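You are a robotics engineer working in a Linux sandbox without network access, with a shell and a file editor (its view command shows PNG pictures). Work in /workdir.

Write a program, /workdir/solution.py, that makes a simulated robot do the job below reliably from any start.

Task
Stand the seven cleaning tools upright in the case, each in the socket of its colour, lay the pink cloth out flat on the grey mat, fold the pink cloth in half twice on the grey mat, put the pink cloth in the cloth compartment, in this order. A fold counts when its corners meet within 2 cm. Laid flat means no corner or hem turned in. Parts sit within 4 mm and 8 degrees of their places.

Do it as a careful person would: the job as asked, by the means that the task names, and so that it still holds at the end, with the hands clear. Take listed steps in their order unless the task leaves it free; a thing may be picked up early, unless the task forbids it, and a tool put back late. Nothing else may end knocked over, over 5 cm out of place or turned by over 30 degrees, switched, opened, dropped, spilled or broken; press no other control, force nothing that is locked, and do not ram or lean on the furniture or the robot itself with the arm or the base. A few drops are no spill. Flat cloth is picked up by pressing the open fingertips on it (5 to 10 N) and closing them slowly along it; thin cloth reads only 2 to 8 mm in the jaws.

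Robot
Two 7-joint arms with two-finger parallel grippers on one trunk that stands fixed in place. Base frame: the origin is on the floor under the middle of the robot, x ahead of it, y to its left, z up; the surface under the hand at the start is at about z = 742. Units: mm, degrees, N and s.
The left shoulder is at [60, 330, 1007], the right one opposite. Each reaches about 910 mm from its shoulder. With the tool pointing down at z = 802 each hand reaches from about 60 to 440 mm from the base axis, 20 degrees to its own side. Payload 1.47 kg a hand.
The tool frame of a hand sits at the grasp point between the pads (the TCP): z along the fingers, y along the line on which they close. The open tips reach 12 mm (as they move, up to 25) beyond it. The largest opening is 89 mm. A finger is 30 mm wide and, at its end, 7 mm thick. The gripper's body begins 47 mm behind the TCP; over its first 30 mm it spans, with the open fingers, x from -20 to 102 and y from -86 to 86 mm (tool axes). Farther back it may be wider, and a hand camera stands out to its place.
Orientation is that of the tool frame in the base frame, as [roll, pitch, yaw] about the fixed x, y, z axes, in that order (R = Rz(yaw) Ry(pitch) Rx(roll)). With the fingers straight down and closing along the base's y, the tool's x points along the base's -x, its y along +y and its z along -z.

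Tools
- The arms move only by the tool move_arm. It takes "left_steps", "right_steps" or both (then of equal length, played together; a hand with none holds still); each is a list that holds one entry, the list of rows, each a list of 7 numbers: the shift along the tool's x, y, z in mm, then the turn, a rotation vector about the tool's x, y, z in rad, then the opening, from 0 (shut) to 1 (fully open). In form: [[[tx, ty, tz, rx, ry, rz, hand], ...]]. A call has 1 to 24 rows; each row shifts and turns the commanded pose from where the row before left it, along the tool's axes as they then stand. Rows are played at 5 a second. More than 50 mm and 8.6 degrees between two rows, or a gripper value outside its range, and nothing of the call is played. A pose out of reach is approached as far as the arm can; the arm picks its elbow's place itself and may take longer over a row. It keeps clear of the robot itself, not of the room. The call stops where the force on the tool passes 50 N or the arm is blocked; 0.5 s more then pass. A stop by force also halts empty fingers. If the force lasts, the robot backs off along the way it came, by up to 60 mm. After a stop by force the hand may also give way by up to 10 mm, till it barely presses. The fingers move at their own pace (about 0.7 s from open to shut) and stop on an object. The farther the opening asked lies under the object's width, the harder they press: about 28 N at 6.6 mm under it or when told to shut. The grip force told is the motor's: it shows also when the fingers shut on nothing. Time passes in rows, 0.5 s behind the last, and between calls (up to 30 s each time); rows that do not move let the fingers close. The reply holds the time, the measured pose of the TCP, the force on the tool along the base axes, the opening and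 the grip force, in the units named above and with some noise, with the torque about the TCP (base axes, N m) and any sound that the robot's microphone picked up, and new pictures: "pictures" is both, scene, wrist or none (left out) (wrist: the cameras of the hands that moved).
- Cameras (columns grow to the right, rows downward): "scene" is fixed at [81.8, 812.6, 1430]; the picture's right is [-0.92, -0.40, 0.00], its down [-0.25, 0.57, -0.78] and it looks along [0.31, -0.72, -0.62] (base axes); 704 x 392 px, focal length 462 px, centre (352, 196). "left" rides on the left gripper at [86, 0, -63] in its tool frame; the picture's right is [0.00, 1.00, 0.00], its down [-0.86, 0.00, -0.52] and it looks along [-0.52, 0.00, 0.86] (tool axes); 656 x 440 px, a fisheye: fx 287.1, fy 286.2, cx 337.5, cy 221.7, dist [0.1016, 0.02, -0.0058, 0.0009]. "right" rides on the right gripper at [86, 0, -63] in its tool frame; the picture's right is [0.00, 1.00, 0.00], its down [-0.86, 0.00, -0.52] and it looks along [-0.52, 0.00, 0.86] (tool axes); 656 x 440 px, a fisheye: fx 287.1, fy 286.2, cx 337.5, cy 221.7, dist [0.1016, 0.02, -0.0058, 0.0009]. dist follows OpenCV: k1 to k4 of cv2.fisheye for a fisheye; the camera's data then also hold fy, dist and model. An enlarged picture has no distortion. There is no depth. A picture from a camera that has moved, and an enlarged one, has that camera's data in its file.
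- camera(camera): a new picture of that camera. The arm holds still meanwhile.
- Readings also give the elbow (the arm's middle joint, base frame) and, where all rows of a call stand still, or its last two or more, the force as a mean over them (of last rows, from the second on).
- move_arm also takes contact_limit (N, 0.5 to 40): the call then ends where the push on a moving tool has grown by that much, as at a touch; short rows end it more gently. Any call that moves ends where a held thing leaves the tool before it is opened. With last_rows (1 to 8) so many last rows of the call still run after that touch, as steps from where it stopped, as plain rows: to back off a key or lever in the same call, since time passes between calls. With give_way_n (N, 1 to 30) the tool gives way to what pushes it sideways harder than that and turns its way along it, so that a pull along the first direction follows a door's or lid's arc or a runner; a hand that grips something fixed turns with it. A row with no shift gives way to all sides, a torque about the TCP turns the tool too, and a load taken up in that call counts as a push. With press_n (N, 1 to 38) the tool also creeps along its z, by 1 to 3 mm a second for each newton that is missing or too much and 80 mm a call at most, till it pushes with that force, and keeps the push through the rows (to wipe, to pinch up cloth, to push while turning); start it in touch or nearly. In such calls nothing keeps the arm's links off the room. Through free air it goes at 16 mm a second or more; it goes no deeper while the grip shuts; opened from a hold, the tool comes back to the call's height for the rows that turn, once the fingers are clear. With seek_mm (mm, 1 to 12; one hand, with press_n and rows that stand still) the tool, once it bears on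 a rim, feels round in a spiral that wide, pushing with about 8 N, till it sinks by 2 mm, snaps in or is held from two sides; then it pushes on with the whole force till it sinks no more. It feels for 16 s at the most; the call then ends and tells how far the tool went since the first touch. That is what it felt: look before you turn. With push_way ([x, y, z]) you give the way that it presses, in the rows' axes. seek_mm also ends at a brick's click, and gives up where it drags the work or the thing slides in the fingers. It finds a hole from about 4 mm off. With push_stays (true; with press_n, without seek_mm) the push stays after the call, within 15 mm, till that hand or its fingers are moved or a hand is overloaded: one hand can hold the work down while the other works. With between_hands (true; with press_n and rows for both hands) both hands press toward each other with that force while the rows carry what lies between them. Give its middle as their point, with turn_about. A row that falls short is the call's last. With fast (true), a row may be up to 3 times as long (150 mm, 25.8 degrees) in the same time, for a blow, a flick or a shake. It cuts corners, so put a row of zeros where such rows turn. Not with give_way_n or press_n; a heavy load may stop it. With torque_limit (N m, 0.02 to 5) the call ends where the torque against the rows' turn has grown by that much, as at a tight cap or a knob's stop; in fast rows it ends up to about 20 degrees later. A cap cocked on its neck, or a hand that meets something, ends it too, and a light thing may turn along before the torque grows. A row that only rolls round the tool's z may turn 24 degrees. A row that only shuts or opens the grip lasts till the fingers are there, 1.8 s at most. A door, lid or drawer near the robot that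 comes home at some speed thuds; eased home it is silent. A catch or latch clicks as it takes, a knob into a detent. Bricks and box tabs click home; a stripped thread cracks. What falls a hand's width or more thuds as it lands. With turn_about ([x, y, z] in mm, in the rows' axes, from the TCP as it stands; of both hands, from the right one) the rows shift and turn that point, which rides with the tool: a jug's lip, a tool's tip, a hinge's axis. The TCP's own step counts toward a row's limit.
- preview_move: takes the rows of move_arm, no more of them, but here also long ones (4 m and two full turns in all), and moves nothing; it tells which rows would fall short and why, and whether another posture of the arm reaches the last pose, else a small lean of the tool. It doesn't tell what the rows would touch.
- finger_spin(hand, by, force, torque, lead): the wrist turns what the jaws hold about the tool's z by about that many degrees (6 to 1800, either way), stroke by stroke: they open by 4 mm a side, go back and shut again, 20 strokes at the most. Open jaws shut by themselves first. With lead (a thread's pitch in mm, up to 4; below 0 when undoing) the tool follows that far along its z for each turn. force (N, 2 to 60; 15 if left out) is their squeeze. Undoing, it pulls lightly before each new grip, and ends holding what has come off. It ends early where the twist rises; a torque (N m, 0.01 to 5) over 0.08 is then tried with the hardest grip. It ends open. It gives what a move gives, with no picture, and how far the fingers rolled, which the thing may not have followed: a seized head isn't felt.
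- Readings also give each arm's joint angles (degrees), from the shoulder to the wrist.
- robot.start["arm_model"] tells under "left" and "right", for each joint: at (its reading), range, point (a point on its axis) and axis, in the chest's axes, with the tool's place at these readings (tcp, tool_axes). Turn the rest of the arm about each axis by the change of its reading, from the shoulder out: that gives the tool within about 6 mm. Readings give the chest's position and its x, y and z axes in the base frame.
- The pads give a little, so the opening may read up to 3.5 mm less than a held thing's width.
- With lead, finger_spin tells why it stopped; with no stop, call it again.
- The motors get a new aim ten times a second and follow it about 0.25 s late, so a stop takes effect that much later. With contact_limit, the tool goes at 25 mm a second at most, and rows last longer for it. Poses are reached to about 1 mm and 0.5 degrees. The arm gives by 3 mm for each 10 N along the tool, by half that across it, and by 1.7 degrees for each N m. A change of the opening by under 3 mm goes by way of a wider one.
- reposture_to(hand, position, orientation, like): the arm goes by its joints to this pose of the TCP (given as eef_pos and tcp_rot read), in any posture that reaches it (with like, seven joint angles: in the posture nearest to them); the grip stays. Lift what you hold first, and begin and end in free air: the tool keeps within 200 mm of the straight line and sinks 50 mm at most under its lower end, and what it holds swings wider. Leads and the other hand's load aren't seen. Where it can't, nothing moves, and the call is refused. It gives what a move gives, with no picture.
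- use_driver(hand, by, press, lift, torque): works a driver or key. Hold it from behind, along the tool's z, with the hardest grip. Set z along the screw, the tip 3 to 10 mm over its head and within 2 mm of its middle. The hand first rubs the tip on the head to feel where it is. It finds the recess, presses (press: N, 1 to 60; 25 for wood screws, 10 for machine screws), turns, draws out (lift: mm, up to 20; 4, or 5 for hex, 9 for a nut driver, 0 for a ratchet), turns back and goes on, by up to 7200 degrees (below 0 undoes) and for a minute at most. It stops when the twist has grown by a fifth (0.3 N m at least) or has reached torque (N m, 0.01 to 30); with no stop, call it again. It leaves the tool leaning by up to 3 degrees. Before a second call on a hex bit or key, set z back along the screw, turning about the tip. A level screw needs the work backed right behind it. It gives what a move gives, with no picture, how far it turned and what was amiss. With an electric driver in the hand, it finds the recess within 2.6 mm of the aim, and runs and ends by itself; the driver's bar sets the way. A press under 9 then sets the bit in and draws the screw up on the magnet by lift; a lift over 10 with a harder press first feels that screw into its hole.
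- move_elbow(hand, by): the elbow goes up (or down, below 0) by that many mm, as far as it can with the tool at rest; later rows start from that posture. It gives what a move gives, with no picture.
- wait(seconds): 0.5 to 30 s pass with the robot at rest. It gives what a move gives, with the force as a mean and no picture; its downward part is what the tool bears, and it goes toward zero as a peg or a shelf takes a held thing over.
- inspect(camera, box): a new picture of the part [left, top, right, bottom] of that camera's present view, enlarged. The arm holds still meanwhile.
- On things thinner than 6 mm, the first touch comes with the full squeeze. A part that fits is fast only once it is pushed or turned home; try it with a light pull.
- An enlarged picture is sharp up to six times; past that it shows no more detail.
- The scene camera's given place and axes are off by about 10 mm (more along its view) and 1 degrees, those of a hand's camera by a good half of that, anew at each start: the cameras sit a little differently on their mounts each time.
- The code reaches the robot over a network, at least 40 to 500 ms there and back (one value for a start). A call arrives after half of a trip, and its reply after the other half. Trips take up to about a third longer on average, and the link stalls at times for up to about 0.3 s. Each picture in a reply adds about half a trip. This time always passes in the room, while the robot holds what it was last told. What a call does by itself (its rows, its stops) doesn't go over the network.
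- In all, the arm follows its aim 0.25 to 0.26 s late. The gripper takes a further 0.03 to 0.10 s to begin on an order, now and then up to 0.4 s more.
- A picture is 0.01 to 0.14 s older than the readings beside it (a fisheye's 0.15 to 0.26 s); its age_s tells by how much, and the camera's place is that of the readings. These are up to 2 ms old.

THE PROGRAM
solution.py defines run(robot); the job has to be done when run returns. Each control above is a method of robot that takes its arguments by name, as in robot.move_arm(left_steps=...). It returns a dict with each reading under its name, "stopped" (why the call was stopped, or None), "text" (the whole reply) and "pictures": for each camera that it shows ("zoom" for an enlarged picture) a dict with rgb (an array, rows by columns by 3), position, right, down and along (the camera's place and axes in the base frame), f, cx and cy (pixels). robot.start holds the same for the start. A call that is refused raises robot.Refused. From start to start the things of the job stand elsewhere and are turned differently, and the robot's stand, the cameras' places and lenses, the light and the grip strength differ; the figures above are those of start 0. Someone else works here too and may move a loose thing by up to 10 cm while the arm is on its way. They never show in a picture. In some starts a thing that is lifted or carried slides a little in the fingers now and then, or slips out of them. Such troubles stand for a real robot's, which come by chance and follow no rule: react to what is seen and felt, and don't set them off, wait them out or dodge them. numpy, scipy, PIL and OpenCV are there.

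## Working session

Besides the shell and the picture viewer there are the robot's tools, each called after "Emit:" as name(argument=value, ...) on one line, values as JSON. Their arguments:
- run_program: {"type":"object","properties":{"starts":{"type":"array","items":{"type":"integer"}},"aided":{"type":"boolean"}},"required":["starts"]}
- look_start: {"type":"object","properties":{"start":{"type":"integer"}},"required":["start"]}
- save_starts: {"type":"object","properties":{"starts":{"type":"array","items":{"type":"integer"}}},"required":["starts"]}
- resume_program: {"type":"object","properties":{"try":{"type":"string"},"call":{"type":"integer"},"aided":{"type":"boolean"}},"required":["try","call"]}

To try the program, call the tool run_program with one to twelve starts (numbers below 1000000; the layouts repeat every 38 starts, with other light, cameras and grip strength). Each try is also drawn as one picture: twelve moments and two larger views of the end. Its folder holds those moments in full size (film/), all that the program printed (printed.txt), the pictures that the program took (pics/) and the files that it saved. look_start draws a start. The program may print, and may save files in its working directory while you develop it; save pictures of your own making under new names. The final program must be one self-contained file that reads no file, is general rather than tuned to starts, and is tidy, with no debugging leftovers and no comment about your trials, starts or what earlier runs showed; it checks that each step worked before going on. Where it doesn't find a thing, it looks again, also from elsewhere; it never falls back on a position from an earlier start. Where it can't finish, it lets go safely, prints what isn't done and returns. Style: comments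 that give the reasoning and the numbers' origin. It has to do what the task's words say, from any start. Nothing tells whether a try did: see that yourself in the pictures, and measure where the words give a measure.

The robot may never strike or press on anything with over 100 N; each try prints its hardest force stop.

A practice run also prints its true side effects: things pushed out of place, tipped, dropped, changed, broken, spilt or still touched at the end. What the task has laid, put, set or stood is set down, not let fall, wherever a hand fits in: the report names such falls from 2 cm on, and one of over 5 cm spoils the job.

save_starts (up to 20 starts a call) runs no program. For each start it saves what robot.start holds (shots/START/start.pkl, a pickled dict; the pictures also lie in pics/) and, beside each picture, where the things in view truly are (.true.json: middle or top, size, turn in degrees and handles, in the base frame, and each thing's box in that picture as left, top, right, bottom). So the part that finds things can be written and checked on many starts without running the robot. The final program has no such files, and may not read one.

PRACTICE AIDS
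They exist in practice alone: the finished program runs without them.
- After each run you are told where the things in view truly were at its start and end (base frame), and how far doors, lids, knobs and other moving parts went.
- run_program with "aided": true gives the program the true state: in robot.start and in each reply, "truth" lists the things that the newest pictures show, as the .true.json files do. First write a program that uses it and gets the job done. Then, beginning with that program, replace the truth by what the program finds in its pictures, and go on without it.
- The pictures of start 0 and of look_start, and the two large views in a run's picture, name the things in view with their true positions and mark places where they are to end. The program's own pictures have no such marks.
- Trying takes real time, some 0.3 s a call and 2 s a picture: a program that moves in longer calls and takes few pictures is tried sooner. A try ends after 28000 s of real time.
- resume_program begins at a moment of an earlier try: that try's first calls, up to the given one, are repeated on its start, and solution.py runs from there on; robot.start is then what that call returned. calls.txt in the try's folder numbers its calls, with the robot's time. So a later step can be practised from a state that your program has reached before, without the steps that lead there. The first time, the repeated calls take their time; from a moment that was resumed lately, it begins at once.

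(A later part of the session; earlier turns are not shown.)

```bash
cd /workdir; cat src/55_handling.py src/70_run.py; cat w/hooks.py w/dev.py
```

```text
# ------------------------------------------------------------------------------------------
# Pinching cloth up, carrying it and laying it down
# ------------------------------------------------------------------------------------------
PINCH_GAP = 45.0    # from a narrower start, the pleat is too low to be held
FOLD_GAP = 58.0     # a taller pleat comes more evenly from both sides
HOVER = 55.0
PRESS, DRAW, TOUCH = 8.0, 5.0, 3.0      # N, to pinch the cloth, to slide it and to feel the ground
THINNEST = 0.7      # the fingers read under 0.3 mm on nothing and over 1 mm on cloth


def together(poses, rise=0.0, **options):
    """One leg of a move for several hands; a hand whose pose is None stays where it is."""
    return {hand: hand.to(pose and pose + rise * UP, **options)[hand] for hand, pose in poses.items()}


def within_reach(poses):
    """These poses, each leaning as much more or less as its arm needs."""
    return {hand: hand.raised(pose, 0) for hand, pose in poses.items()}


def shortfall(poses):
    """By how many degrees in all the hands would miss the leans of these poses."""
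    return sum(length(pose.lean - poses[hand].lean) for hand, pose in within_reach(poses).items())


def arm_clearance(poses, gap):
    """The room between the two hands and arms (55 mm in radius, elbows up) at these poses."""
    shapes = []
    for hand, pose in poses.items():
        back = pose.to_local(hand.shoulder)
        wrist = pose.to_base(at_height(WRIST_ASIDE * unit(back[:2]), -WRIST_BACK))
        span, out = length(wrist - hand.shoulder), unit(wrist - hand.shoulder)
        along = (UPPER_ARM ** 2 - FOREARM ** 2 + span ** 2) / (2 * span)
        elbow = hand.shoulder + along * out + np.sqrt(max(UPPER_ARM ** 2 - along ** 2, 0)) * unit(UP - out[2] * out)
        links = np.r_[np.linspace(pose.to_base(-WRIST_BACK * UP), wrist, 4), np.linspace(wrist, elbow, 14)]
        shapes.append([(pose.to_base(hand_points(hand, gap)[::3]), 0), (links, 55)])
    return min(cKDTree(a).query(b)[0].min() - radius_a - radius_b
               for (a, radius_a), (b, radius_b) in itertools.product(*shapes))


def pleat_poses(edge, tilts):
    """(cost, pose) for the ways to pinch a pleat into an edge, closing along it. Tilted inward,
    the fingers stand on their outer corners, just within the edge; otherwise on the inner ones."""
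    for (rank, tilt), side in itertools.product(enumerate(tilts), (1, -1)):
        corner, inside = (-15, 6) if tilt > 0 else (15, 26 + tilt / 3)
        yield rank, Pose.putting(np.array([side * corner, 0, finger_reach(PINCH_GAP)]),
                                 at_height(edge.to_base((inside, 0)), MAT_Z),
                                 edge.turn + 90 - 90 * side, tilt * toward(edge.turn))


@dataclass(frozen=True)
class Hold:
    """The hands' poses on the cloth, with a frame between them whose x points to where the
    cloth is to trail from them, and the share of a path's lean that there is room for."""
    frame: Frame
    poses: dict
    leaning: float = 1.0

    def moved(self, frame):
        """The same hold in another frame, which it gets to by the shorter turn."""
        frame = Frame(frame.middle, wrap(frame.turn, self.frame.turn))
        return Hold(frame, {hand: pose.moved_with(self.frame, frame) for hand, pose in self.poses.items()}, self.leaning)

    def ideal(self, frame, back=0.0, height=0.0, lean=0.0):
        """The poses when the hold is back short of another frame and that much higher, with
        the fingers leaning toward the trailing cloth."""
        poses, turning = {}, swing(self.leaning * lean * toward(frame.turn)).as_matrix()
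        for hand, pose in self.moved(frame).poses.items():
            tip, axes = pose.to_base(TIP) + at_height(back * toward(frame.turn), height), turning @ pose.axes
            poses[hand] = Pose.with_axes(tip - axes @ TIP, axes, pose.yaw)
            # One hand alone can turn the other way round instead.
            if len(self.poses) > 1 and abs(pose.yaw - hand.heading(tip)) > WRIST_TURN:
                raise Setback(f"the {hand.name} wrist can't turn that far")
        return poses

    def at(self, *station, **more):
        return within_reach(self.ideal(*station, **more))

    @property
    def present(self):
        """Where the frame of a one-handed hold has been taken to by now."""
        (hand, pose), = self.poses.items()
        start, now = (Frame(each.to_base(TIP)[:2], each.yaw) for each in (pose, hand.pose))
        return Frame(now.to_base(start.to_local(self.frame.middle)), self.frame.turn + now.turn - start.turn)

    @property
    def width(self):
        return length(np.subtract(*(pose.to_base(TIP)[:2] for pose in self.poses.values())))

    def widened(self, by):
        """The same hold with each hand that much further from the middle."""
        middle = np.mean([pose.to_base(TIP) for pose in self.poses.values()], axis=0)
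        return replace(self, poses={hand: pose + by * unit(at_height(pose.to_base(TIP) - middle, 0))
                                    for hand, pose in self.poses.items()})


class Handler:
    """The motions that all work on the cloth is made of."""

    def __init__(self, site):
        self.site, self.rig = site, site.rig

    # -------------------------------------------------------------------------- planning
    def crowding(self, poses, gap=0.0):
        """0 where the hands have ample room at these poses, and infinite where they have none."""
        for hand, pose in poses.items():
            if (not hand.reaches(pose) or abs(wrap(pose.yaw - hand.heading(pose.tcp))) > WRIST_TURN - 14
                    or self.site.clearance((pose + 6 * UP).to_base(hand_points(hand, gap))) < 5):
                return np.inf
        room = arm_clearance(poses, gap) if len(poses) > 1 else np.inf
        return max(40 - room, 0) / 10 if room > 15 else np.inf

    def pinches(self, options, gap=FOLD_GAP):
        """(cost, poses) for the combinations of each hand's options that there is room for."""
        usable = [[(cost, hand, Pose(pose.tcp, wrap(pose.yaw, hand.heading(pose.tcp)), pose.lean)) for cost, pose in choices
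                   if self.holding(hand) or self.site.on_table(pose.to_base(TIP), 15) and hand.reaches(pose + 50 * UP)
                   and self.crowding({hand: pose}, gap) == 0][:6]
                  for hand, choices in options.items()]
        for combination in itertools.product(*usable):
            poses = {hand: pose for _, hand, pose in combination}
            cost = sum(cost + (wrap(pose.yaw - hand.heading(pose.tcp)) / 170) ** 4 for cost, hand, pose in combination)
            cost += self.crowding(poses, gap)
            if len(poses) > 1 and arm_clearance({hand: pose + (0 if self.holding(hand) else HOVER) * UP
                                                 for hand, pose in poses.items()}, gap) < 5:
                continue
            if cost < np.inf:
                yield cost, poses

    def place(self, turn, shape, stations, shift=(0, 0)):
        """The cost and the best frame with that turn for laying down a shape: on the mat, still
        well within it after a shift, and with each hand's stations in its easy reach. All of
        these are given in that frame."""
        mat, turned = self.site.mat, Frame(np.zeros(2), turn)
        middles = level_grid(mat.middle, 190, 0, 5).reshape(-1, 1, 3)[..., :2]
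        laid, shifted = (mat.to_local(middles + turned.to_base(points)) for points in (shape, np.add(shape, shift)))
        cost = ((np.maximum(np.abs(laid) + 15 - MAT_SIZE / 2, 0) / 4) ** 2
                + (np.maximum(np.abs(shifted) + 35 - MAT_SIZE / 2, 0) / 25) ** 2).sum(axis=(1, 2))
        cost += length(shifted.mean(axis=1)) / 300
        for hand, points in stations.items():
            distance = length(middles + turned.to_base(points) - hand.shoulder[:2])
            cost += ((np.maximum(distance - 660, 0) / 50) ** 2 + (np.maximum(310 - distance, 0) / 25) ** 2).sum(axis=1)
        return cost.min(), Frame(middles[np.argmin(cost), 0], turn)

    def choose(self, plans, path, purpose):
        """Hold and goal of the best (cost, hold, goal), counting the room along the path too."""
        least, best = np.inf, None
        plans = [(cost + 4 * (1 - leaning), replace(hold, leaning=leaning), goal)
                 for cost, hold, goal in plans for leaning in (1, 0.6, 0.2)]
        for cost, hold, goal in sorted(plans, key=lambda plan: plan[0]):
            if cost >= least:
                break
            with suppress(Setback):
                cost += max(self.crowding(hold.at(goal, *station)) for station in (path[0], *path[-2:]))
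                if cost < least:
                    least, best = cost, (hold, goal)
        if best is None:
            raise NoRoom(f"there is no room to {purpose}")
        return best

    # -------------------------------------------------------------------------- moving
    def holding(self, hand):
        return hand.asked_gap < 1 and hand.gap > THINNEST

    def check_hold(self, hands):
        if not all(self.holding(hand) for hand in hands):
            raise Slipped("the cloth is not between the fingers")

    def hover(self, hold, outline, gap=PINCH_GAP):
        """Brings the open hands over their places and makes sure that the cloth is still there."""
        hands = [hand for hand in self.rig.hands if hand in hold.poses and not self.holding(hand)]
        for hand in self.rig.hands:
            if hand not in hold.poses and not self.holding(hand):
                self.rig.rest(hand)
        # The hand that is over the mat goes first, and each comes in from its own side.
        for hand in sorted(hands, key=lambda hand: length(hand.tip[:2] - outline.middle)):
            self.site.travel(hand, hold.widened(15).at(hold.frame, height=HOVER + 15)[hand], gap)
        self.rig.settle()
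        if len(hands) == len(hold.poses) and not outline.still_in(hands[-1].look()):
            raise Setback("the cloth is no longer where it was")
        return {hand: hold.poses[hand] for hand in hands}

    def press(self, poses, force):
        self.rig.move(together(poses, 30, stride=20), together(poses, 15, stride=15))
        self.rig.move(together(poses, 5, stride=10))
        self.rig.move(together(dict.fromkeys(poses), rows=8), press_n=force)

    def pinch(self, poses):
        """Presses, closes the fingers slowly and lifts a little."""
        rig = self.rig
        self.press(poses, PRESS)
        for _ in range(6):
            # Cloth that buckles away between the closing fingers is reported as lost.
            with suppress(Slipped):
                rig.move(together(dict.fromkeys(poses), gap=0, rows=10), together(dict.fromkeys(poses), rows=2), press_n=PRESS)
                break
            for hand in poses:
                hand.asked_gap = hand.gap
        closed = {hand: hand.pose for hand in poses}
        rig.move(together(closed, 10, stride=5), together(closed, 30, stride=15))
        self.check_hold(poses)

    def hoist(self, hold, goal, back, height, over):
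        """Lifts the cloth till it hangs, moving over it by that much so as not to drag it, and
        takes it to where laying it down begins."""
        start, end = hold.frame.to_base((over, 0)), goal.to_base((back, 0))
        frames = [Frame(start + share * (end - start), hold.frame.turn + share * (goal.turn - hold.frame.turn))
                  for share in np.linspace(0, 1, 6 if len(hold.poses) > 1 else 2)]
        self.rig.move(together(hold.at(hold.frame, over / 2, height / 2), stride=25),
                      *(together(hold.at(frame, 0, height), stride=25) for frame in frames))
        self.check_hold(hold.poses)

    def stretch(self, hold, goal, back, height):
        """Moves the hands apart till the cloth between them is taut, and eases it a little."""
        if not self.rig.move(together(hold.widened(45).at(goal, back, height), stride=4), contact_limit=2):
            raise Slipped("the cloth did not come taut")
        taut = Hold(goal, {hand: hand.pose for hand in hold.poses})
        hold = hold.widened((taut.width - hold.width - 4) / 2)
        self.rig.move(together(hold.at(goal, back, height)))
        return hold

    def lay(self, hold, goal, path):
        """Lets the cloth come to rest, then draws it down along the path."""
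        rig = self.rig
        rig.move(together(hold.at(goal, *path[0]), stride=25), together(dict.fromkeys(hold.poses), rows=3))
        rig.move(*(together(hold.at(goal, *station), stride=np.clip(before[1] / 8, 10, 25))
                   for before, station in zip(path, path[1:])))
        self.check_hold(hold.poses)

    def release(self, hands):
        """Opens the fingers a little and rises. Leaning fingers first draw out sideways, or the
        lower one would lift the cloth again."""
        poses, drawn = {hand: hand.pose + 6 * UP for hand in hands}, {}
        for hand, pose in poses.items():
            across = unit(at_height(pose.axes[:, 1], 0))
            drawn[hand] = hand.raised(pose + -75 * (pose.axes[:, 2] @ across) * across, 4)
        self.rig.move(together(poses, gap=20, rows=3), together(drawn, stride=10))
        self.rig.move(together({hand: hand.raised(pose, 80) for hand, pose in drawn.items()}, stride=25))

    def draw(self, hands, frame, ahead, apart):
        """Draws the cloth that trails from the frame along under the pressing fingers, which
        also move apart, and takes the hands off it."""
        def present():
            return Hold(frame, {hand: hand.pose for hand in hands})

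        self.rig.move(together(present().widened(apart).at(frame, -ahead), stride=6), press_n=DRAW)
        self.rig.move(together(present().at(frame, height=20), stride=10), together(present().at(frame, height=95)))


# ------------------------------------------------------------------------------------------
# The job
# ------------------------------------------------------------------------------------------
def run(robot):
    troubles = Setback, robot.Refused

    def make_safe(let_go):
        for _ in range(3):
            try:
                return let_go()
            except troubles as trouble:
                print(f"While letting go: {trouble}")

    def persist(step, let_go, tries):
        """Repeats a step, each time from a new look, till it tells that its work is done."""
        for _ in range(tries):
            try:
                if step():
                    return True
            except troubles as trouble:
                print(f"Setback: {trouble}")
                make_safe(let_go)
        return False

    site = Site(Rig(robot))
    packer, folder = Packer(site), Folder(site)
    packed = persist(site.survey, packer.let_go, 3) and persist(packer.step, packer.let_go, 14)
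    stowed = packed and persist(folder.step, folder.let_go, 36)
    # The cloth has been carried past the tools, so they get a last look.
    packed = persist(packer.step, packer.let_go, 4) if stowed else packed
    make_safe(packer.let_go)

    undone = [f"stand the {kind.name} in its socket" for kind in KINDS if not (packed or site.packed(kind))]
    if not stowed:
        undone += ["lay the cloth out flat and fold it", "fold it a second time", "put it in its compartment"][len(folder.trails):]
    print("Not done: " + "; ".join(undone) if undone else "The kit is packed.")
def keep(v,h,tag='p',**k):
    pickle.dump(dict(pic={k: x for k, x in v.picture.items() if k != 'rgb'}, png=cv2.imencode('.png', v.picture['rgb'])[1], position=v.position, axes=v.axes, white=v.white, tip=h.tip, yaw=h.pose.yaw, truth=ctruth(), **k), open(tag+'%04d.pkl' % _N[0], 'wb')); shot(v,tag)
_LAST=[None]; _HOLD=[None]; _BOOK=[None]
def rel(site,name,goal,hands=None):
    if hands:
        T=np.array([h.tip for h in hands]); sceneshot(site, np.r_[T+[100,100,30],T-[100,100,-30],at_height(T+[100,100,0],742),at_height(T-[100,100,0],742)])
    else: site.rig.robot.camera(camera='scene')
    C=ctruth(); log(name,'max',max(cspread()[0],default=0),np.c_[goal.to_local(C),C[:,2]-742].round().astype(int).tolist(),'top',TRUTH['pink cloth']['top_z']-742)
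_pre(Handler,'lay',lambda s,hold,g,path:path==PACKET_PATH and (_HOLD.__setitem__(0,(hold,g)),rel(s.site,'hang',hold.frame,list(hold.poses))))
_hook(Handler,'lay',lambda r,s,hold,g,path:path==FOLD_PATH and rel(s.site,'ONCE',g))
_hook(Folder,'fold_once',lambda r,s,o:rel(s.site,'FOLDED',s.site.mat))
_hook(Folder,'scoop',lambda r,s,p:(rel(s.site,'scooped %.1f'%s.rig.right.gap,s.site.mat),shot(s.rig.right.look())))
_hook(Folder,'fold_again',lambda r,s,o:rel(s.site,'FOLDED',s.site.mat))
_hook(Folder,'tuck_in',lambda r,s:log('STOWED',r,cspread(),(s.site.case.to_local(ctruth())-COMPARTMENT_AT).round().tolist()))
def tipshot(h): pass
def _limit(s,*a):
    if _SIM[0]>LIMIT: raise TimeoutError
_pre(Folder,'spread',_limit); _pre(Folder,'draw_out',_limit)
LIMIT=9999
_hook(Folder,'pat',lambda r,s,h,fr,*a:a or rel(s.site,'PATTED',s.site.mat))
def _afar(v,rig,pts):
    if pts.ndim==2: return shot(v,'b')
    p=pts.reshape(-1,3); W=View(rig.robot.start['pictures']['scene'],np.zeros(6)); z=View(rig.enlarge('scene',W,level_grid(p.mean(0),120,742,120)),np.zeros(6))
    im=np.ascontiguousarray(z.picture['rgb'][...,::-1]); cv2.polylines(im,[z.project(pts[[0,0,-1,-1],[0,-1,-1,0]]).astype('i4')],True,(0,255,0)); cv2.imwrite('k%04d.png'%_N[0],im)
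    h=min(rig.hands,key=lambda h:h.gap); log('TEST',sorted((h.pose.to_local(ctruth())-TIP).round().astype(int).tolist(),key=lambda p:-p[2]))
_hook(Rig,'look_from_afar',_afar)
# ---- development hooks (not part of the final program)
import builtins, time as _time, traceback, pickle, json as _json
np.set_printoptions(precision=1, suppress=True, linewidth=250)
_log = open('log.txt', 'w'); TRUTH = {}; _N = [0]; _T0 = _time.time(); _SIM=[0]
def log(*a): builtins.print('[%d %.0fs]' % (_N[0], _SIM[0]), *[round(float(v),2) if isinstance(v,(float,np.floating)) else v for v in a], file=_log, flush=True)
def print(*a, **k): log('PRINT', *a)
class Spy:
    def __init__(s, robot):
        s._r = robot; s.Refused = robot.Refused; s.start = dict(robot.start); s._note(robot.start)
        if s.start.get('time_s') != 0.0:
            s.start = dict(s.wait(seconds=0.5)); s.start['pictures'] = {c: s.camera(camera=c)['pictures'][c] for c in ('left', 'right', 'scene')}
    def _note(s, r):
        for t in r.get('truth') or []: TRUTH[t['name']] = t
        _SIM[0] = r.get('time_s', _SIM[0])
    def __getattr__(s, name):
        def call(**kw):
            t = _time.time(); r = getattr(s._r, name)(**kw); _N[0] += 1; s._note(r)
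            if name in ('move_arm', 'reposture_to', 'move_elbow'):
                hs = [h for h in ('left', 'right') if h + '_steps' in kw or kw.get('hand') == h]
                log('  .', name[-5:], len(kw.get(hs[0] + '_steps', [[]])[0]), {k: v for k, v in kw.items() if 'steps' not in k and name == 'move_arm'} or '', '%.0fr' % (_time.time() - t),
                    *['%s %s F%s%s g%.1f/%.0f J%s' % (h[0].upper(), np.array(r[h + '_eef_pos']), np.array(r[h + '_force']), ' M%s rot%s' % (np.rint(100 * np.array(r[h + '_moment']) @ Rotation.from_euler('xyz', r[h + '_tcp_rot'], degrees=True).as_matrix()).astype(int), np.degrees(np.arcsin(Rotation.from_euler('xyz', r[h + '_tcp_rot'], degrees=True).as_matrix()[2, :2]))) if 'press_n' in kw else '', r[h + '_finger_gap'], r[h + '_grasp_force'], np.round(r[h + '_joint angles']).astype(int)) for h in hs], r['text'].split('time_s')[0].strip()[:260].replace('\n', ' '), (r['stopped'] or '')[:110])
            return r
        return call
def ctruth():
    t = TRUTH.get('pink cloth'); return np.array(t['own_corners']) if t else np.zeros((0, 3))
_seen = Outline.seen.__func__
def _draw(o):
    view, middle, half, z, n, C = o._dev; pitch = half / 250
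    im = view.resample(view.rgb, level_grid(middle, half, z, pitch)); im = np.ascontiguousarray((255 * np.clip(im / 255,0,1) ** .75).astype('u1').transpose(1, 0, 2)[::-1, ::-1, ::-1])
    px = lambda p: tuple(np.rint(250 - (np.array(p)[:2] - middle[:2])[::-1] / pitch).astype(int).tolist())
    for p, h in zip(o.points[::8], o.heights[::8]):
        if h > 3: cv2.circle(im, px(p), 2, (255, 100, 0) if h < 11 else (0, 0, 255), -1)
    for i, c in enumerate(C):
        p = px(view.on_level(view.project(c), z)); cv2.circle(im, p, 7, (0, 255, 255), 1); cv2.putText(im, str(i) + ('^%d' % (c[2] - 742) if c[2] > 746 else ''), (p[0] - 20, p[1] - 9), 0, .7, (0, 255, 255), 2)
    for c in o.corners:
        if c.promise > .03: cv2.circle(im, px(c.at), 2, (0, 255, 0), -1); cv2.putText(im, '%d' % (100 * c.promise), px(c.at + 25 * pitch * c.sides.sum(0)), 0, .7, (0, 255, 0), 2)
    del o.__dict__['corners']
    for p in getattr(o, '_marks', []):
        for y in (-27, 27): cv2.line(im, px(p.to_base([-15, y, 24])), px(p.to_base([15, y, 24])), (255, 255, 255), 2)
    cv2.imwrite('%s%04d.png' % ('o' if half > 150 else 'c', n), im)
def _seen2(cls, view, middle, half, z=MAT_Z):
    o = _seen(cls, view, middle, half, z)
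    if half > 400 or o is None: return o
    o._dev = view, middle, half, z, _N[0], ctruth(); _draw(o)
    pickle.dump(dict(pic={k: v for k, v in view.picture.items() if k != 'rgb'}, png=cv2.imencode('.png', view.picture['rgb'])[1], position=view.position, axes=view.axes, middle=middle, half=half, z=z, truth=ctruth(), open=TRUTH.get('pink cloth', {}).get('lies_open')), open('o%04d.pkl' % _N[0], 'wb'))
    if half > 150: log('outline area', o.share, 'open', TRUTH.get('pink cloth', {}).get('lies_open'), 'top', TRUTH.get('pink cloth', {}).get('top_z'), 'truth', ctruth().astype(int).tolist())
    return o
Outline.seen = classmethod(_seen2)
_fit_mount = fit_mount
def fit_mount(s, c, d):
    r = _fit_mount(s, c, d); log('mount', np.round(r[0], 2).tolist(), r[1].middle, r[1].turn, 'err', np.round(r[2], 2).tolist(), [len(x[1]) for x in s]); return r
def _safe(f, *a, **k):
    try: f(*a, **k)
    except TimeoutError: raise
    except Exception as e: log('HOOKFAIL', repr(e))
def _hook(obj, name, after):
    f = getattr(obj, name) if not isinstance(obj, dict) else obj[name]
    def g(*a, **k):
        r = f(*a, **k); _safe(after, r, *a, **k); return r
    if isinstance(obj, dict): obj[name] = g
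    else: setattr(obj, name, g)
def terr(t): return None if t is None else str((t.at(t.kind.height / 2) - TRUTH[t.kind.name]["centre"]) if t.kind.name in TRUTH else t.foot) + ("" if t.upright else "LYING" + str(t.axis))
_hook(Site, 'spot_tool', lambda r, s, k, v, *a: a or log('  spot', k.name, len(v), terr(r)))
_hook(Site, 'follow_case', lambda r, s, v: log('  case', r, len(ring_middles(v, s.case)), s.case.middle, s.case.turn))
_hook(globals(), 'refit_tool', lambda r, v, t: log('  refit', t.kind.name, r and r.foot - t.foot, terr(r)))
_hook(globals(), 'refit_held', lambda r, v, t, p: log('  held', t.kind.name, r and (r.foot - t.foot) @ p.axes))
_hook(Packer, 'choose_grip', lambda g, s, t: None)

def _pre(obj, name, before):
    f = getattr(obj, name)
    def g(*a, **k): _safe(before, *a, **k); return f(*a, **k)
    setattr(obj, name, g)
_pre(Packer, 'take', lambda s, g, p: log('grip', g.kind.name, g.hand.name[0], g.tilt))
def shot(v, tag='t'): cv2.imwrite('%s%04d.png' % (tag, _N[0]), np.asarray(v.picture['rgb'])[..., ::-1])
def tipshot(hand): hand.rig.settle(); shot(hand.look_closely(hand.pose.to_base(TIP + np.array([[0, -55, -30], [30, 75, 45]]))))
def sceneshot(site, pts):
    rig=site.rig
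    if not hasattr(site,'sv'): site.sv=View(rig.robot.camera(camera='scene')['pictures']['scene'],np.zeros(6))
    p=np.clip(site.sv.project(pts),0,site.sv.size-1); shot(View(rig.robot.inspect(camera='scene',box=[int(v) for v in (*p.min(0),*p.max(0))])['pictures']['zoom'],np.zeros(6)),'s')
def _after_pinch(r, s, poses, *a, **k):
    for h in poses:
        tipshot(h); log('pinched', h.name[0], h.gap, 'corner', min((h.pose.to_local(c) - TIP for c in ctruth()), key=length, default=None))
def _mark(s, hold, o, *a):
    o._marks = list(hold.poses.values()); hasattr(o, '_dev') and _draw(o)
def cspread():
    C = ctruth(); return sorted(int(length(a - b)) for a, b in itertools.combinations(C, 2) if length(a - b) < 120), (C[:, 2] - 742).tolist()
_hook(Handler, 'pinch', _after_pinch)
_pre(Handler, 'hover', _mark)
_hook(Outline, 'measure_heights', lambda r, o, *a: hasattr(o, '_dev') and _draw(o))
_hook(Handler, 'stretch', lambda r, s, h, *a: log('taut', *[length(np.subtract(*(p.to_base(TIP) for p in x.poses.values()))) for x in (h, r)]))
def stage(site, name, hands=None, pic=False):
    rig = site.rig; hands = hands or rig.hands
    if pic:
        T = np.array([h.tip for h in hands]); sceneshot(site, np.r_[T + [120, 120, 20], T - [120, 120, -20], at_height(T + [120, 120, 0], 742), at_height(T - [120, 120, 0], 742)])
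    else: rig.robot.camera(camera='scene')
    C = ctruth(); log('STAGE', name, cspread()[0], 'top', TRUTH['pink cloth']['top_z'] - 742, *[h.name[0] + str(length(C - h.tip).astype(int)) for h in hands], (C - [0, 0, 742]).astype(int).tolist())
```

```bash
cd /workdir; cp -r src old/src_0812; ls runs/097_start161/ | tr '\n' ' ' | cut -c1-1500; echo; grep -v '  \. ' runs/097_start161/log.txt | grep -v -E 'spot|refit|held|case |grip' | cut -c1-220 | tail -40
```

```text
b0374.png c0374.png calls.txt film film.png log.txt o0220.pkl o0220.png o0224.pkl o0224.png o0249.pkl o0249.png o0268.pkl o0268.png o0290.pkl o0290.png o0307.pkl o0307.png o0324.pkl o0324.png o0358.pkl o0358.png o0372.pkl o0372.png o0374.pkl o0418.pkl o0418.png o0443.pkl o0443.png o0447.pkl o0447.png o0488.pkl o0488.png o0492.pkl o0492.png o0516.pkl o0516.png o0535.pkl o0535.png o0542.pkl o0542.png pics printed.txt s0399.png solution.py t0363.png 

[324 565s] fold [-52.  -76.5] 180 1 [11, 11] 6.0
[335 597s] pinched l 3.1 corner [ -19.9 -106.5   12.9]
[335 597s] pinched r 7.3 corner [-29.2  99.3  18.7]
[340 610s] ONCE max 9 [[112, 137, 1], [111, -140, 1], [107, -145, 1], [107, 130, 4]] top 34.0
[347 626s] ONCE max 10 [[110, 138, -9], [113, -138, 1], [109, -143, 1], [105, 131, -3]] top 34.0
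[351 632s] FOLDED max 10 [[-162, -213, -11], [-165, 61, 1], [-161, 66, 1], [-157, -208, -3]] top 25.0
[358 645s] outline area 0.47 open 0.49 top 767.0 truth [[350, -368, 731], [347, -94, 743], [351, -89, 743], [355, -363, 739]]
[358 645s] folded? 1 [139.  274.1 124.8 273.7] [8.4 9.7 1.1 6.3]
[358 645s] flip [395.2 -90.2] [-0.  1.] 260.09
[362 655s] scooped 2.9 max 7 [[-161, -218, 4], [-165, 61, 1], [-162, 65, 1], [-159, -211, 6]] top 25.0
[368 668s] FOLDED max 14 [[-171, 65, 11], [-165, 61, 1], [-161, 66, 1], [-169, 62, 8]] top 27.0
[372 672s] outline area 0.26 open 0.26 top 769.0 truth [[341, -90, 753], [347, -94, 743], [351, -89, 743], [343, -93, 750]]
[372 672s] folded? 2 [140.8 142.3 136.5 141.3] [2.5 2.2 6.5 0.3]
[377 680s] stow [1] [578.9 217.7] -43.79 -118.66 -45.0 1 [np.float64(0.0)] [np.float64(0.0), np.float64(0.0), np.float64(0.0), np.float64(0.0), np.float64(0.0), np.float64(0.0)]
[387 695s] PATTED max 13 [[-171, 65, 10], [-165, 61, 1], [-161, 66, 1], [-170, 62, 7]] top 27.0
[394 713s] pinched l 4.7 corner [ 1.6  0.6 -0.6]
[399 720s] hang max 33 [[102, 5, 325], [55, -19, 90], [92, -1, 294], [89, 0, 301]] top 325.0
[418 762s] outline area 0.25 open 0.28 top 774.0 truth [[626, 239, 766], [577, 254, 747], [614, 242, 747], [622, 243, 750]]
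[418 762s] stowed? [135.4 163.  132.1 138.4] [ 3.3 11.6 22.4  4.9] -1.11
[418 762s] STOWED False ([8, 16, 22, 38, 46, 54], [24.0, 5.0, 5.0, 8.0]) [[-62.0, 51.0], [-90.0, 8.0], [-68.0, 41.0], [-67.0, 49.0]]
[430 781s] pinched l 4.4 corner [  4.8 -52.8  -1.6]
[443 810s] outline area 0.22 open 0.21 top 784.0 truth [[439, -63, 750], [435, -80, 743], [442, -68, 743], [424, -92, 757]]
[443 810s] flat? 0.22 [118.8 109.3 151.6 139.3] [ 8.  10.3 12.9  4.5]
[447 813s] outline area 0.22 open 0.21 top 784.0 truth [[439, -63, 750], [435, -80, 743], [442, -68, 743], [424, -92, 757]]
[456 825s] anchor left -1 [344.6 -65.2]
[466 847s] pinched l 4.0 corner [56.1 21.6 27.4]
[475 870s] PRINT Setback: the cloth is not where it was laid
[488 899s] outline area 0.24 open 0.23 top 809.0 truth [[446, -147, 759], [508, -67, 743], [468, -119, 752], [428, -132, 743]]
[488 899s] flat? 0.24 [108.9 144.5 145.  139.2] [ 0.9  5.8  6.1 21.5]
[492 902s] outline area 0.24 open 0.23 top 809.0 truth [[446, -147, 759], [508, -67, 743], [468, -119, 752], [428, -132, 743]]
[501 914s] anchor right 1 [ 381.8 -138.4]
[510 935s] pinched r 4.1 corner [-29.5  34.1  13. ]
[516 952s] outline area 0.21 open 0.2 top 914.0 truth [[599, -316, 837], [556, -174, 743], [539, -166, 746], [575, -321, 837]]
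[516 952s] far 199.25 [(np.float64(0.22), array([193.5, -43.9]), array([ 72. , 106.5]))] [np.float64(0.24), np.float64(0.16), np.float64(0.32), np.float64(0.14)]
[524 969s] pinched l 10.7 corner [ -4.7 -23.1  25.3]
[527 977s] taut 300.0 226.53
[535 991s] outline area 0.28 open 0.28 top 779.0 truth [[597, -295, 743], [573, -68, 743], [574, -33, 748], [583, -287, 767]]
[542 1004s] outline area 0.31 open 0.3 top 769.0 truth [[596, -296, 745], [573, -68, 743], [574, -33, 748], [571, -288, 757]]
[542 1004s] flat? 0.31 [ 76.2 237.4 104.7 275.4] [ 5.1  7.6  0.3 24.2]
[542 1004s] TIME
```

```bash
cd /workdir; cat src/50_clothsee.py; sed -n 1,225p src/20_rig.py
```

```text
# ------------------------------------------------------------------------------------------
# Seeing the cloth
# ------------------------------------------------------------------------------------------
OUTLINE_PITCH = 0.5
# A pinch leaves a crease. From this far off a corner on, the cloth's weight flattens it again;
# nearer, the corner would stay turned up.
OFF_CORNER = 46.0


def pinkness(view):
    """Above 0 on the cloth. Red exceeds green there by a fifth of their sum or more, in light
    and in shade; unlike on the red and the purple tool, blue lies between the two."""
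    red, green, blue = cv2.split(cv2.GaussianBlur(view.rgb, (0, 0), 0.7))
    excess = red - green
    return np.minimum.reduce([excess - 0.13 * (red + green) - 3,
                              4 * (blue - green - 0.06 * excess), 2 * (red - blue) + 0.3 * excess])


@dataclass
class Corner:
    """A sharp, jutting point of the cloth's outline."""
    along: float            # how far round the outline it is
    at: np.ndarray
    sides: np.ndarray       # unit vectors away from the point, forward and back along the outline
    runs: np.ndarray        # how far the outline keeps about straight along each of them
    blunt: float            # how far the outline stays behind the point where the sides meet
    height: float

    @property
    def angle(self):
        return np.degrees(np.arccos(np.clip(self.sides[0] @ self.sides[1], -1, 1)))

    @property
    def promise(self):
        """From 0 to 1: how much this looks like one of the cloth's own corners, lying free.
        Those are sharp and square with straight hems, where a fold is rounded and raised."""
        return (np.exp(-((self.angle - 88) / 25) ** 2 - (self.blunt / 1.6) ** 2 - (self.height / 8) ** 2)
                * np.sqrt(np.prod(np.clip(self.runs / 45, 0, 1))))


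class Outline:
    """The cloth's outline, anticlockwise, as it falls on the level z that the cloth lies on."""

    def __init__(self, points, z=MAT_Z):
        self.points, self.z = points, z
        self.heights = np.zeros(len(points))
        self.share = cv2.contourArea(points.astype(np.float32)) / CLOTH_SIZE ** 2
        self.middle = (points.min(axis=0) + points.max(axis=0)) / 2

    @classmethod
    def seen(cls, view, middle, half, z=MAT_Z):
        """The outline of the largest pink patch within half of middle, or None."""
        pitch = max(OUTLINE_PITCH, half / 600)
        grid = level_grid(middle, half, z, pitch)
        pink = view.resample(pinkness(view), grid) > 0
        contours, _ = cv2.findContours(pink.astype(np.uint8), cv2.RETR_EXTERNAL, cv2.CHAIN_APPROX_NONE)
        contour = max(contours, key=cv2.contourArea, default=None)
        if contour is None or cv2.contourArea(contour) * pitch ** 2 < 0.05 * CLOTH_SIZE ** 2:
            return None
        if cv2.contourArea(contour, oriented=True) < 0:
            contour = contour[::-1]
        points = gaussian_filter1d(grid[contour[:, 0, 1], contour[:, 0, 0], :2], 1.0, axis=0, mode="wrap")
        way = np.r_[0, np.cumsum(length(np.diff(points, axis=0)))]
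        even = np.arange(0, way[-1], OUTLINE_PITCH)
        return cls(np.stack([np.interp(even, way, column) for column in points.T], axis=1), z)

    def grown(self, margin):
        """The outline's points, that much further out, on its level."""
        forward = unit(np.roll(self.points, -6, axis=0) - np.roll(self.points, 6, axis=0))
        return at_height(self.points + margin * forward[:, ::-1] * [1, -1], self.z)

    def measure_heights(self, view, others):
        """Each point of the outline lies somewhere on its ray in the view that it came from:
        no lower than where that ray first runs over pink in all the other views."""
        levels = np.arange(0.0, 41.0, 2.0)
        feet = self.grown(-1.5)
        rays = (view.position - feet) / (view.position[2] - self.z)
        points = feet + levels[:, None, None] * rays
        pink = np.all([(other.sample(pinkness(other), points) > 0) | ~other.shows(points) for other in others], axis=0)
        pink[-1] = True
        self.heights = levels[np.argmax(pink, axis=0)]

    def still_in(self, view):
        """Whether all the pink in a later view can belong to a cloth within this outline."""
        grid = level_grid(self.middle, 260, self.z, 4.0)
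        pink = grid[view.resample(pinkness(view), grid) > 0]
        polygon = self.points[::8].astype(np.float32)
        # A heap is up to 60 mm high, so each ray is followed that far up.
        rays = (view.position - pink) / (view.position[2] - self.z)
        within = [any(cv2.pointPolygonTest(polygon, tuple((foot + height * ray)[:2]), True) > -8
                      for height in (0, 20, 40, 60)) for foot, ray in zip(pink[::7], rays[::7])]
        return len(within) > 10 and np.mean(within) > 0.93

    def _indices(self, along, start, stop):
        steps = (along + np.arange(start, stop, np.sign(stop - start) * OUTLINE_PITCH)) / OUTLINE_PITCH
        return np.rint(steps).astype(int) % len(self.points)

    def _stretch(self, along, start, stop):
        """The outline from start to stop mm beyond a point on it (negative: before it)."""
        return self.points[self._indices(along, start, stop)]

    def corners_at(self, scale):
        """The outline's corners, best first, each judged by the stretch from a half to twice
        that far off on either side."""
        reach = int(scale / OUTLINE_PITCH)
        chords = (np.roll(self.points, -reach, axis=0) - self.points) @ [1, 1j]
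        bend = np.degrees(np.angle(chords * np.roll(chords, reach).conj()))
        corners = []
        for index in np.flatnonzero((bend > 35) & (bend == maximum_filter1d(bend, 2 * reach, mode="wrap"))):
            along, anchors, sides, runs = index * OUTLINE_PITCH, [], [], []
            for way in (1, -1):
                far = self._stretch(along, way * scale / 2, way * 330)
                first, _, last = thirds = far[:reach // 2 * 3].reshape(3, -1, 2).mean(axis=1)
                # A hem may curve gently; it has ended where it has swerved by 30 degrees.
                swerved = unit(far[reach:] - far[:-reach]) @ unit(last - first) < np.cos(np.radians(30))
                anchors.append(thirds.mean(axis=0))
                sides.append(unit(last - first))
                runs.append(scale + OUTLINE_PITCH * np.argmax(np.r_[swerved, True]))
            meet = anchors[0] + sides[0] * np.linalg.lstsq(np.c_[sides[0], -sides[1]], anchors[1] - anchors[0], rcond=None)[0][0]
            corners.append(Corner(along, self.points[index], np.array(sides), np.array(runs),
                                  length(self._stretch(along, -0.8 * scale, 0.8 * scale) - meet).min(),
                                  np.percentile(self.heights[self._indices(along, -14, 14)], 70)))
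        return sorted(corners, key=lambda corner: -corner.promise)

    @cached_property
    def corners(self):
        return self.corners_at(5)

    @cached_property
    def broad_corners(self):
        """Those that are about square as a whole, whatever has become of their tips."""
        return [corner for corner in self.corners_at(24) if 50 < corner.angle < 125]

    def edge(self, along):
        """The frame at a point of the outline whose x points inward, and how unfit the edge is
        there to be pinched: 0 where it is straight and on the ground, 1 where that is doubtful."""
        piece = self._stretch(along, -22, 22)
        frame = Frame(piece[22:-22].mean(axis=0), bearing(piece[-1] - piece[0]) + 90)
        return frame, np.ptp(frame.to_local(piece)[:, 0]) / 10 + self.heights[self._indices(along, -22, 22)].mean() / 12

    def off_corners(self, edge):
        return all(length(corner.at - edge.middle) > OFF_CORNER - 8 for corner in self.corners if corner.promise > 0.4)

    def hems(self):
        """Each pair of corners that a whole, fairly straight hem could join, in the outline's order."""
        for first, second in itertools.permutations(self.corners, 2):
            way = (second.along - first.along) % (len(self.points) * OUTLINE_PITCH)
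            chord = length(second.at - first.at)
            if chord > CLOTH_SIZE - 25 and way < min(chord + 15, CLOTH_SIZE + 25):
                yield first, second

    @cached_property
    def quad(self):
        """The four corners, anticlockwise, in which lines along the sides of a flat or folded
        cloth meet."""
        box = cv2.boxPoints(cv2.minAreaRect(self.points.astype(np.float32)))
        quad = box[np.argsort([bearing(point - box.mean(axis=0)) for point in box])].astype(float)
        for _ in range(2):
            normals, distances = [], []
            for start, end in zip(quad, np.roll(quad, -1, axis=0)):
                side = Frame((start + end) / 2, bearing(end - start))
                along, inward = side.to_local(self.points).T
                near = (np.abs(along) < 0.4 * length(end - start)) & (inward < side.to_local(self.middle)[1] / 2)
                slope, offset = np.polyfit(along[near], inward[near], 1) if near.sum() > 20 else (0, 0)
                normals.append(toward(side.turn + np.degrees(np.arctan(slope)) + 90))
                distances.append(normals[-1] @ side.to_base((0, offset)))
            quad = np.array([np.linalg.solve([normals[k - 1], normals[k]], [distances[k - 1], distances[k]])
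                             for k in range(4)])
        return quad

    @property
    def sides(self):
        """The lengths of the quad's sides; side k runs from its corner k to the next."""
        return length(np.roll(self.quad, -1, axis=0) - self.quad)

    @property
    def missing(self):
        """How far the cloth stays behind each corner of the quad."""
        return cKDTree(self.points).query(self.quad)[0]

    def mid_side(self, k):
        """The frame on the outline half way along a side of the quad, its x pointing across.
        What a hem lacks in length has gone into ridges, which show as kinks in the outline."""
        middles = (self.quad + np.roll(self.quad, -1, axis=0)) / 2
        frame = Frame(middles[k % 4], bearing(middles[(k + 2) % 4] - middles[k % 4]))
        inward, along = frame.to_local(self.points).T
        start, end = along[inward < 25].min(), along[inward < 25].max()
        stations = np.linspace(start + 20, end - 20, 35)
        edge = np.array([inward[np.abs(along - station) < 1].min() for station in stations])
        kinks = np.abs(np.diff(edge) - np.median(np.diff(edge))) ** 3 + 0.01
        lacking = np.clip(CLOTH_SIZE + 5 - (end - start), 0, 16) * (end - start > 1.5 * HALF)
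        shift = lacking / 2 * np.average(np.repeat([-1, 1], 17), weights=kinks)
        return Frame(frame.to_base((edge[13:22].mean(), stations[17] + shift)), frame.turn)

    def side_before(self, turn):
        """The side of the quad from which the cloth extends with about that bearing."""
        return int(np.argmin((self.quad + np.roll(self.quad, -1, axis=0)) @ toward(turn)))


# ------------------------------------------------------------------------------------------
# The robot
# ------------------------------------------------------------------------------------------
OPEN = 89.0
STRIDE = 48.0       # mm and degrees per row, just under the limits of move_arm
SWING = 8.3
ROWS_PER_CALL = 24
TIP = np.array([0.0, 0.0, 25.0])    # between the fingertips of a hand opened by up to 40 mm
# From the arm model: the last bend lies 247 mm behind the TCP and 76 mm off the tool's axis,
# and gets at most 649 mm from the shoulder. Near that end the arm is slow, so less is used.
WRIST_BACK, WRIST_ASIDE, ARM_LENGTH = 247.0, 76.0, 636.0
UPPER_ARM, FOREARM, ARM_FOLDED = 297.0, 352.0, 200.0
NEAREST = 250.0         # the hand meets its own arm when it comes much nearer to the shoulder
WRIST_TURN = 160.0      # the last joint turns 175 degrees either way; the elbow's swing uses some
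EASY_POSTURE = (-20, -27, 0, 130, 0, 75, 0)     # elbow up, wrist mid-range


class Hand:
    """One arm with its gripper and camera."""

    def __init__(self, rig, name, side):
        self.rig, self.name, self.side = rig, name, side
        self.shoulder = np.array([60.0, 330.0 * side, 1007.0])
        self.asked_gap = OPEN
        self.mount, self.white = np.zeros(6), np.ones(3)
        view = View(rig.robot.start["pictures"][name], self.mount)
        self.camera_at = self.pose.to_local(view.position)
        self.camera_axes = view.axes @ self.pose.axes

    def reading(self, name):
        return self.rig.reply[f"{self.name}_{name}"]

    @property
    def gap(self):
        return self.reading("finger_gap")

    @property
    def pose(self):
        tcp = np.array(self.reading("eef_pos"), float)
        axes = Rotation.from_euler("xyz", self.reading("tcp_rot"), degrees=True).as_matrix()
        # The last joint tells how far the wrist is wound up from the arm's own direction.
        wound = self.heading(tcp) + self.side * self.reading("joint angles")[6]
        return Pose.with_axes(tcp, axes, wound)

    @property
    def tip(self):
        return self.pose.to_base(TIP)

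    @property
    def wound_up(self):
        """Whether the shoulder has swung round the long way, which leaves it little travel."""
        lift, roll = self.reading("joint angles")[1:3]
        return lift < 0 and abs(roll) > 90

    @property
    def rest_pose(self):
        """High, near and on its own side: out of the other hand's way and view."""
        return Pose(np.array([360.0, 500.0 * self.side, 1030.0]), 25.0 * self.side)

    def heading(self, point):
        return bearing(point[:2] - self.shoulder[:2])

    def reaches(self, pose, spare=0.0):
        back = pose.to_local(self.shoulder) + WRIST_BACK * UP
        span = np.hypot(back[2], length(back[:2]) - WRIST_ASIDE)
        wound = abs(wrap(pose.yaw - self.heading(pose.tcp)))
        # With the hand in line with the forearm the wrist would have to flip, so keep it bent.
        # The raised elbow makes the forearm up to 62 degrees steeper than the arm as a whole.
        bend = (np.degrees(np.arctan2(length(back[:2]) - WRIST_ASIDE, -back[2]))
                - np.interp(span, [200, 400, 600, 650], [62, 55, 28, 10]))
        clear = length((pose.to_base(-120 * UP) - self.shoulder)[:2]) >= NEAREST
        return ARM_FOLDED <= span <= ARM_LENGTH - spare and wound <= WRIST_TURN and bend >= 12 and clear

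    def to(self, pose=None, gap=None, stride=STRIDE, rows=1):
        """One leg of a move. Those of the two hands are played together when joined by |."""
        return {self: (pose, gap, stride, rows)}

    def tip_pose(self, point, yaw, lean=(0.0, 0.0)):
        """The fingertips at point, with a lean as near to this one as the arm allows."""
        for extra in sorted(range(-45, 91, 3), key=abs):
            pose = Pose.putting(TIP, point, yaw, lean + extra * toward(self.heading(point)))
            if self.reaches(pose):
                return pose
        raise Setback(f"the {self.name} hand can't reach {np.round(point)}")

    def raised(self, pose, by):
        """That pose higher up, leaning out further if the arm needs it."""
        return self.tip_pose(pose.to_base(TIP) + by * UP, pose.yaw, pose.lean)

    def view_pose(self, target, distance, slant=0.0, twist=0.0, above=14.0, aside=0.0):
        """A pose whose camera sees target from that distance, from slant degrees off the
        vertical on the shoulder's side (or as near to that as the arm gets) and aside to the right.
        The target shows above the picture's middle, since the fingers fill the lower part."""
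        heading = self.heading(target)
        sight = np.array([0, -np.sin(np.radians(above)), np.cos(np.radians(above))]) @ self.camera_axes
        upright = Pose(target, heading + twist).axes @ sight
        own_lean = np.degrees(np.arccos(-upright[2])) * unit(upright[:2])
        for further, angle in itertools.product((0, 50, 100, 150, 200),
                                                sorted(range(-36, 57, 4), key=lambda a: abs(a - slant))):
            pose = Pose.putting(self.camera_at + (distance + further) * sight, target, heading + twist,
                                angle * toward(heading) + aside * toward(heading + 90) - own_lean)
            if self.reaches(pose, spare=10):
                return pose
        raise Setback(f"the {self.name} hand can't get a view of {np.round(target)}")

    def look(self):
        return View(self.rig.robot.camera(camera=self.name)["pictures"][self.name], self.mount, self.white)

    def look_closely(self, points):
        """An enlarged picture that takes in these points, as far as they are in view."""
        pose = self.pose
        right, down, along = self.camera_axes @ pose.axes.T
        whole = View(dict(self.rig.robot.start["pictures"][self.name], right=right, down=down,
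                          along=along, position=pose.to_base(self.camera_at)), self.mount)
        return View(self.rig.enlarge(self.name, whole, points), self.mount, self.white)


class Rig:
    """Turns poses into the robot's rows and keeps its latest readings."""

    def __init__(self, robot):
        self.robot = robot
        self.reply = robot.start
        self.left, self.right = self.hands = Hand(self, "left", 1), Hand(self, "right", -1)

    def other(self, hand):
        return self.right if hand is self.left else self.left

    def enlarge(self, camera, whole, points):
        """A picture of the part of a camera's whole view that these points are in."""
        pixels = whole.project(points).reshape(-1, 2)
        low = np.clip(pixels.min(axis=0) - 4, 0, whole.size - 40)
        high = np.clip(pixels.max(axis=0) + 4, low + 39, whole.size - 1)
        return self.robot.inspect(camera=camera, box=[int(v) for v in (*low, *high)])["pictures"]["zoom"]

    def look_from_afar(self, points):
        """The scene camera is not calibrated, so its pictures only serve to compare with each other."""
        whole = View(self.robot.start["pictures"]["scene"], np.zeros(6))
        return View(self.enlarge("scene", whole, points), np.zeros(6))

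    def _rows(self, legs):
        """Rows for each hand that takes part, and the pose that each row ends in."""
        hands = [hand for hand in self.hands if any(hand in leg for leg in legs)]
        states = {hand: [np.r_[hand.pose.tcp, hand.pose.yaw, hand.pose.lean, hand.asked_gap]]
                  for hand in hands}
        for leg in legs:
            ends = {hand: states[hand][-1].copy() for hand in hands}
            count = 1
            for hand, (pose, gap, stride, rows) in leg.items():
                if pose is not None:
                    ends[hand][:6] = *pose.tcp, wrap(pose.yaw, hand.heading(pose.tcp)), *pose.lean
                if gap is not None:
                    ends[hand][6] = gap
                change = ends[hand] - states[hand][-1]
                count = max(count, rows, length(change[:3]) / stride,
                            (abs(change[3]) + length(change[4:6])) / SWING)
            for hand in hands:
                states[hand] += list(np.linspace(states[hand][-1], ends[hand], int(np.ceil(count)) + 1)[1:])
        rows, poses = {}, {}
        for hand in hands:
            path = [Pose(state[:3], state[3], state[4:6]) for state in states[hand]]
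            rows[hand] = [np.r_[a.to_local(b.tcp), Rotation.from_matrix(a.axes.T @ b.axes).as_rotvec(),
                                np.clip(state[6] / OPEN, 0, 1)].round(6).tolist()
                          for a, b, state in zip(path, path[1:], states[hand][1:])]
            poses[hand] = path[1:]
        return rows, poses

    def _raise_elbows(self, legs):
        """Move by move an elbow sags outward. Reaching out from there would wind the shoulder
        up to its stop, so the elbow is raised before a long move."""
        for hand in self.hands:
            goals = [leg[hand][0] for leg in legs if hand in leg and leg[hand][0]]
            lift, roll = np.radians(hand.reading("joint angles")[1:3])
            sag = np.degrees(np.arcsin(abs(np.sin(lift) * np.sin(roll))))
            if sag > 20 and not hand.wound_up and any(length(goal.tcp - hand.pose.tcp) > 100 for goal in goals):
                self.reply = self.robot.move_elbow(hand=hand.name, by=200)

    def move(self, *legs, **options):
        """Plays the legs. Returns whether a touch (contact_limit) ended them early; any other
        early end is a Setback."""
        if not options:
            self._raise_elbows(legs)
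        rows, poses = self._rows(legs)
        count = len(next(iter(rows.values())))
        # Rows go on from the commanded pose, which a loaded arm misses by up to 1 mm per N.
        leeway = {hand: 15 + length(np.array(hand.reading("force"))) for hand in rows}
        for first in range(0, count, ROWS_PER_CALL):
            last = min(first + ROWS_PER_CALL, count)
            steps = {f"{hand.name}_steps": [rows[hand][first:last]] for hand in rows}
            self.reply = self.robot.move_arm(**steps, **options)
            stopped = self.reply["stopped"]
            if stopped and ("as much as was asked" in stopped or "seek_mm" in options):
                return True
            if stopped:
                raise (Slipped if "left the tool" in stopped else Setback)(stopped)
            for hand in rows:
                # A row out of reach ends a call without a stop. Pressing moves the hand too.
                if "press_n" not in options and length(hand.pose.tcp - poses[hand][last - 1].tcp) > leeway[hand]:
                    raise FellShort(f"the {hand.name} arm fell short")
                hand.asked_gap = rows[hand][last - 1][6] * OPEN
        return False

    def settle(self):
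        """The arm lags by 0.25 s and a picture is as old again, so wait before measuring."""
        self.reply = self.robot.wait(seconds=0.5)

    def untwist(self, hand, pose, posture=EASY_POSTURE):
        """Goes to a pose in free air, with the joints as near to that posture as they can be."""
        angles = Rotation.from_matrix(pose.axes).as_euler("xyz", degrees=True)
        self.reply = self.robot.reposture_to(hand=hand.name, position=pose.tcp.tolist(),
                                             orientation=angles.tolist(), like=list(posture))

    def rest(self, hand):
        """Takes an empty hand up and aside, and undoes any twist that its arm has gathered."""
        pose = hand.rest_pose
        if hand.pose.tcp[2] < 940:
            with suppress(FellShort):       # the other arm may be overhead
                self.move(hand.to(hand.raised(hand.pose, 950 - hand.pose.tcp[2])))
        twist = np.abs(np.subtract(hand.reading("joint angles"), EASY_POSTURE))[[0, 2, 4, 6]]
        if np.any(twist > [120, 90, 70, 130]):
            self.untwist(hand, pose)
        if length(hand.pose.tcp - pose.tcp) > 20 or hand.asked_gap < OPEN - 1:
            self.move(hand.to(pose, OPEN))
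```

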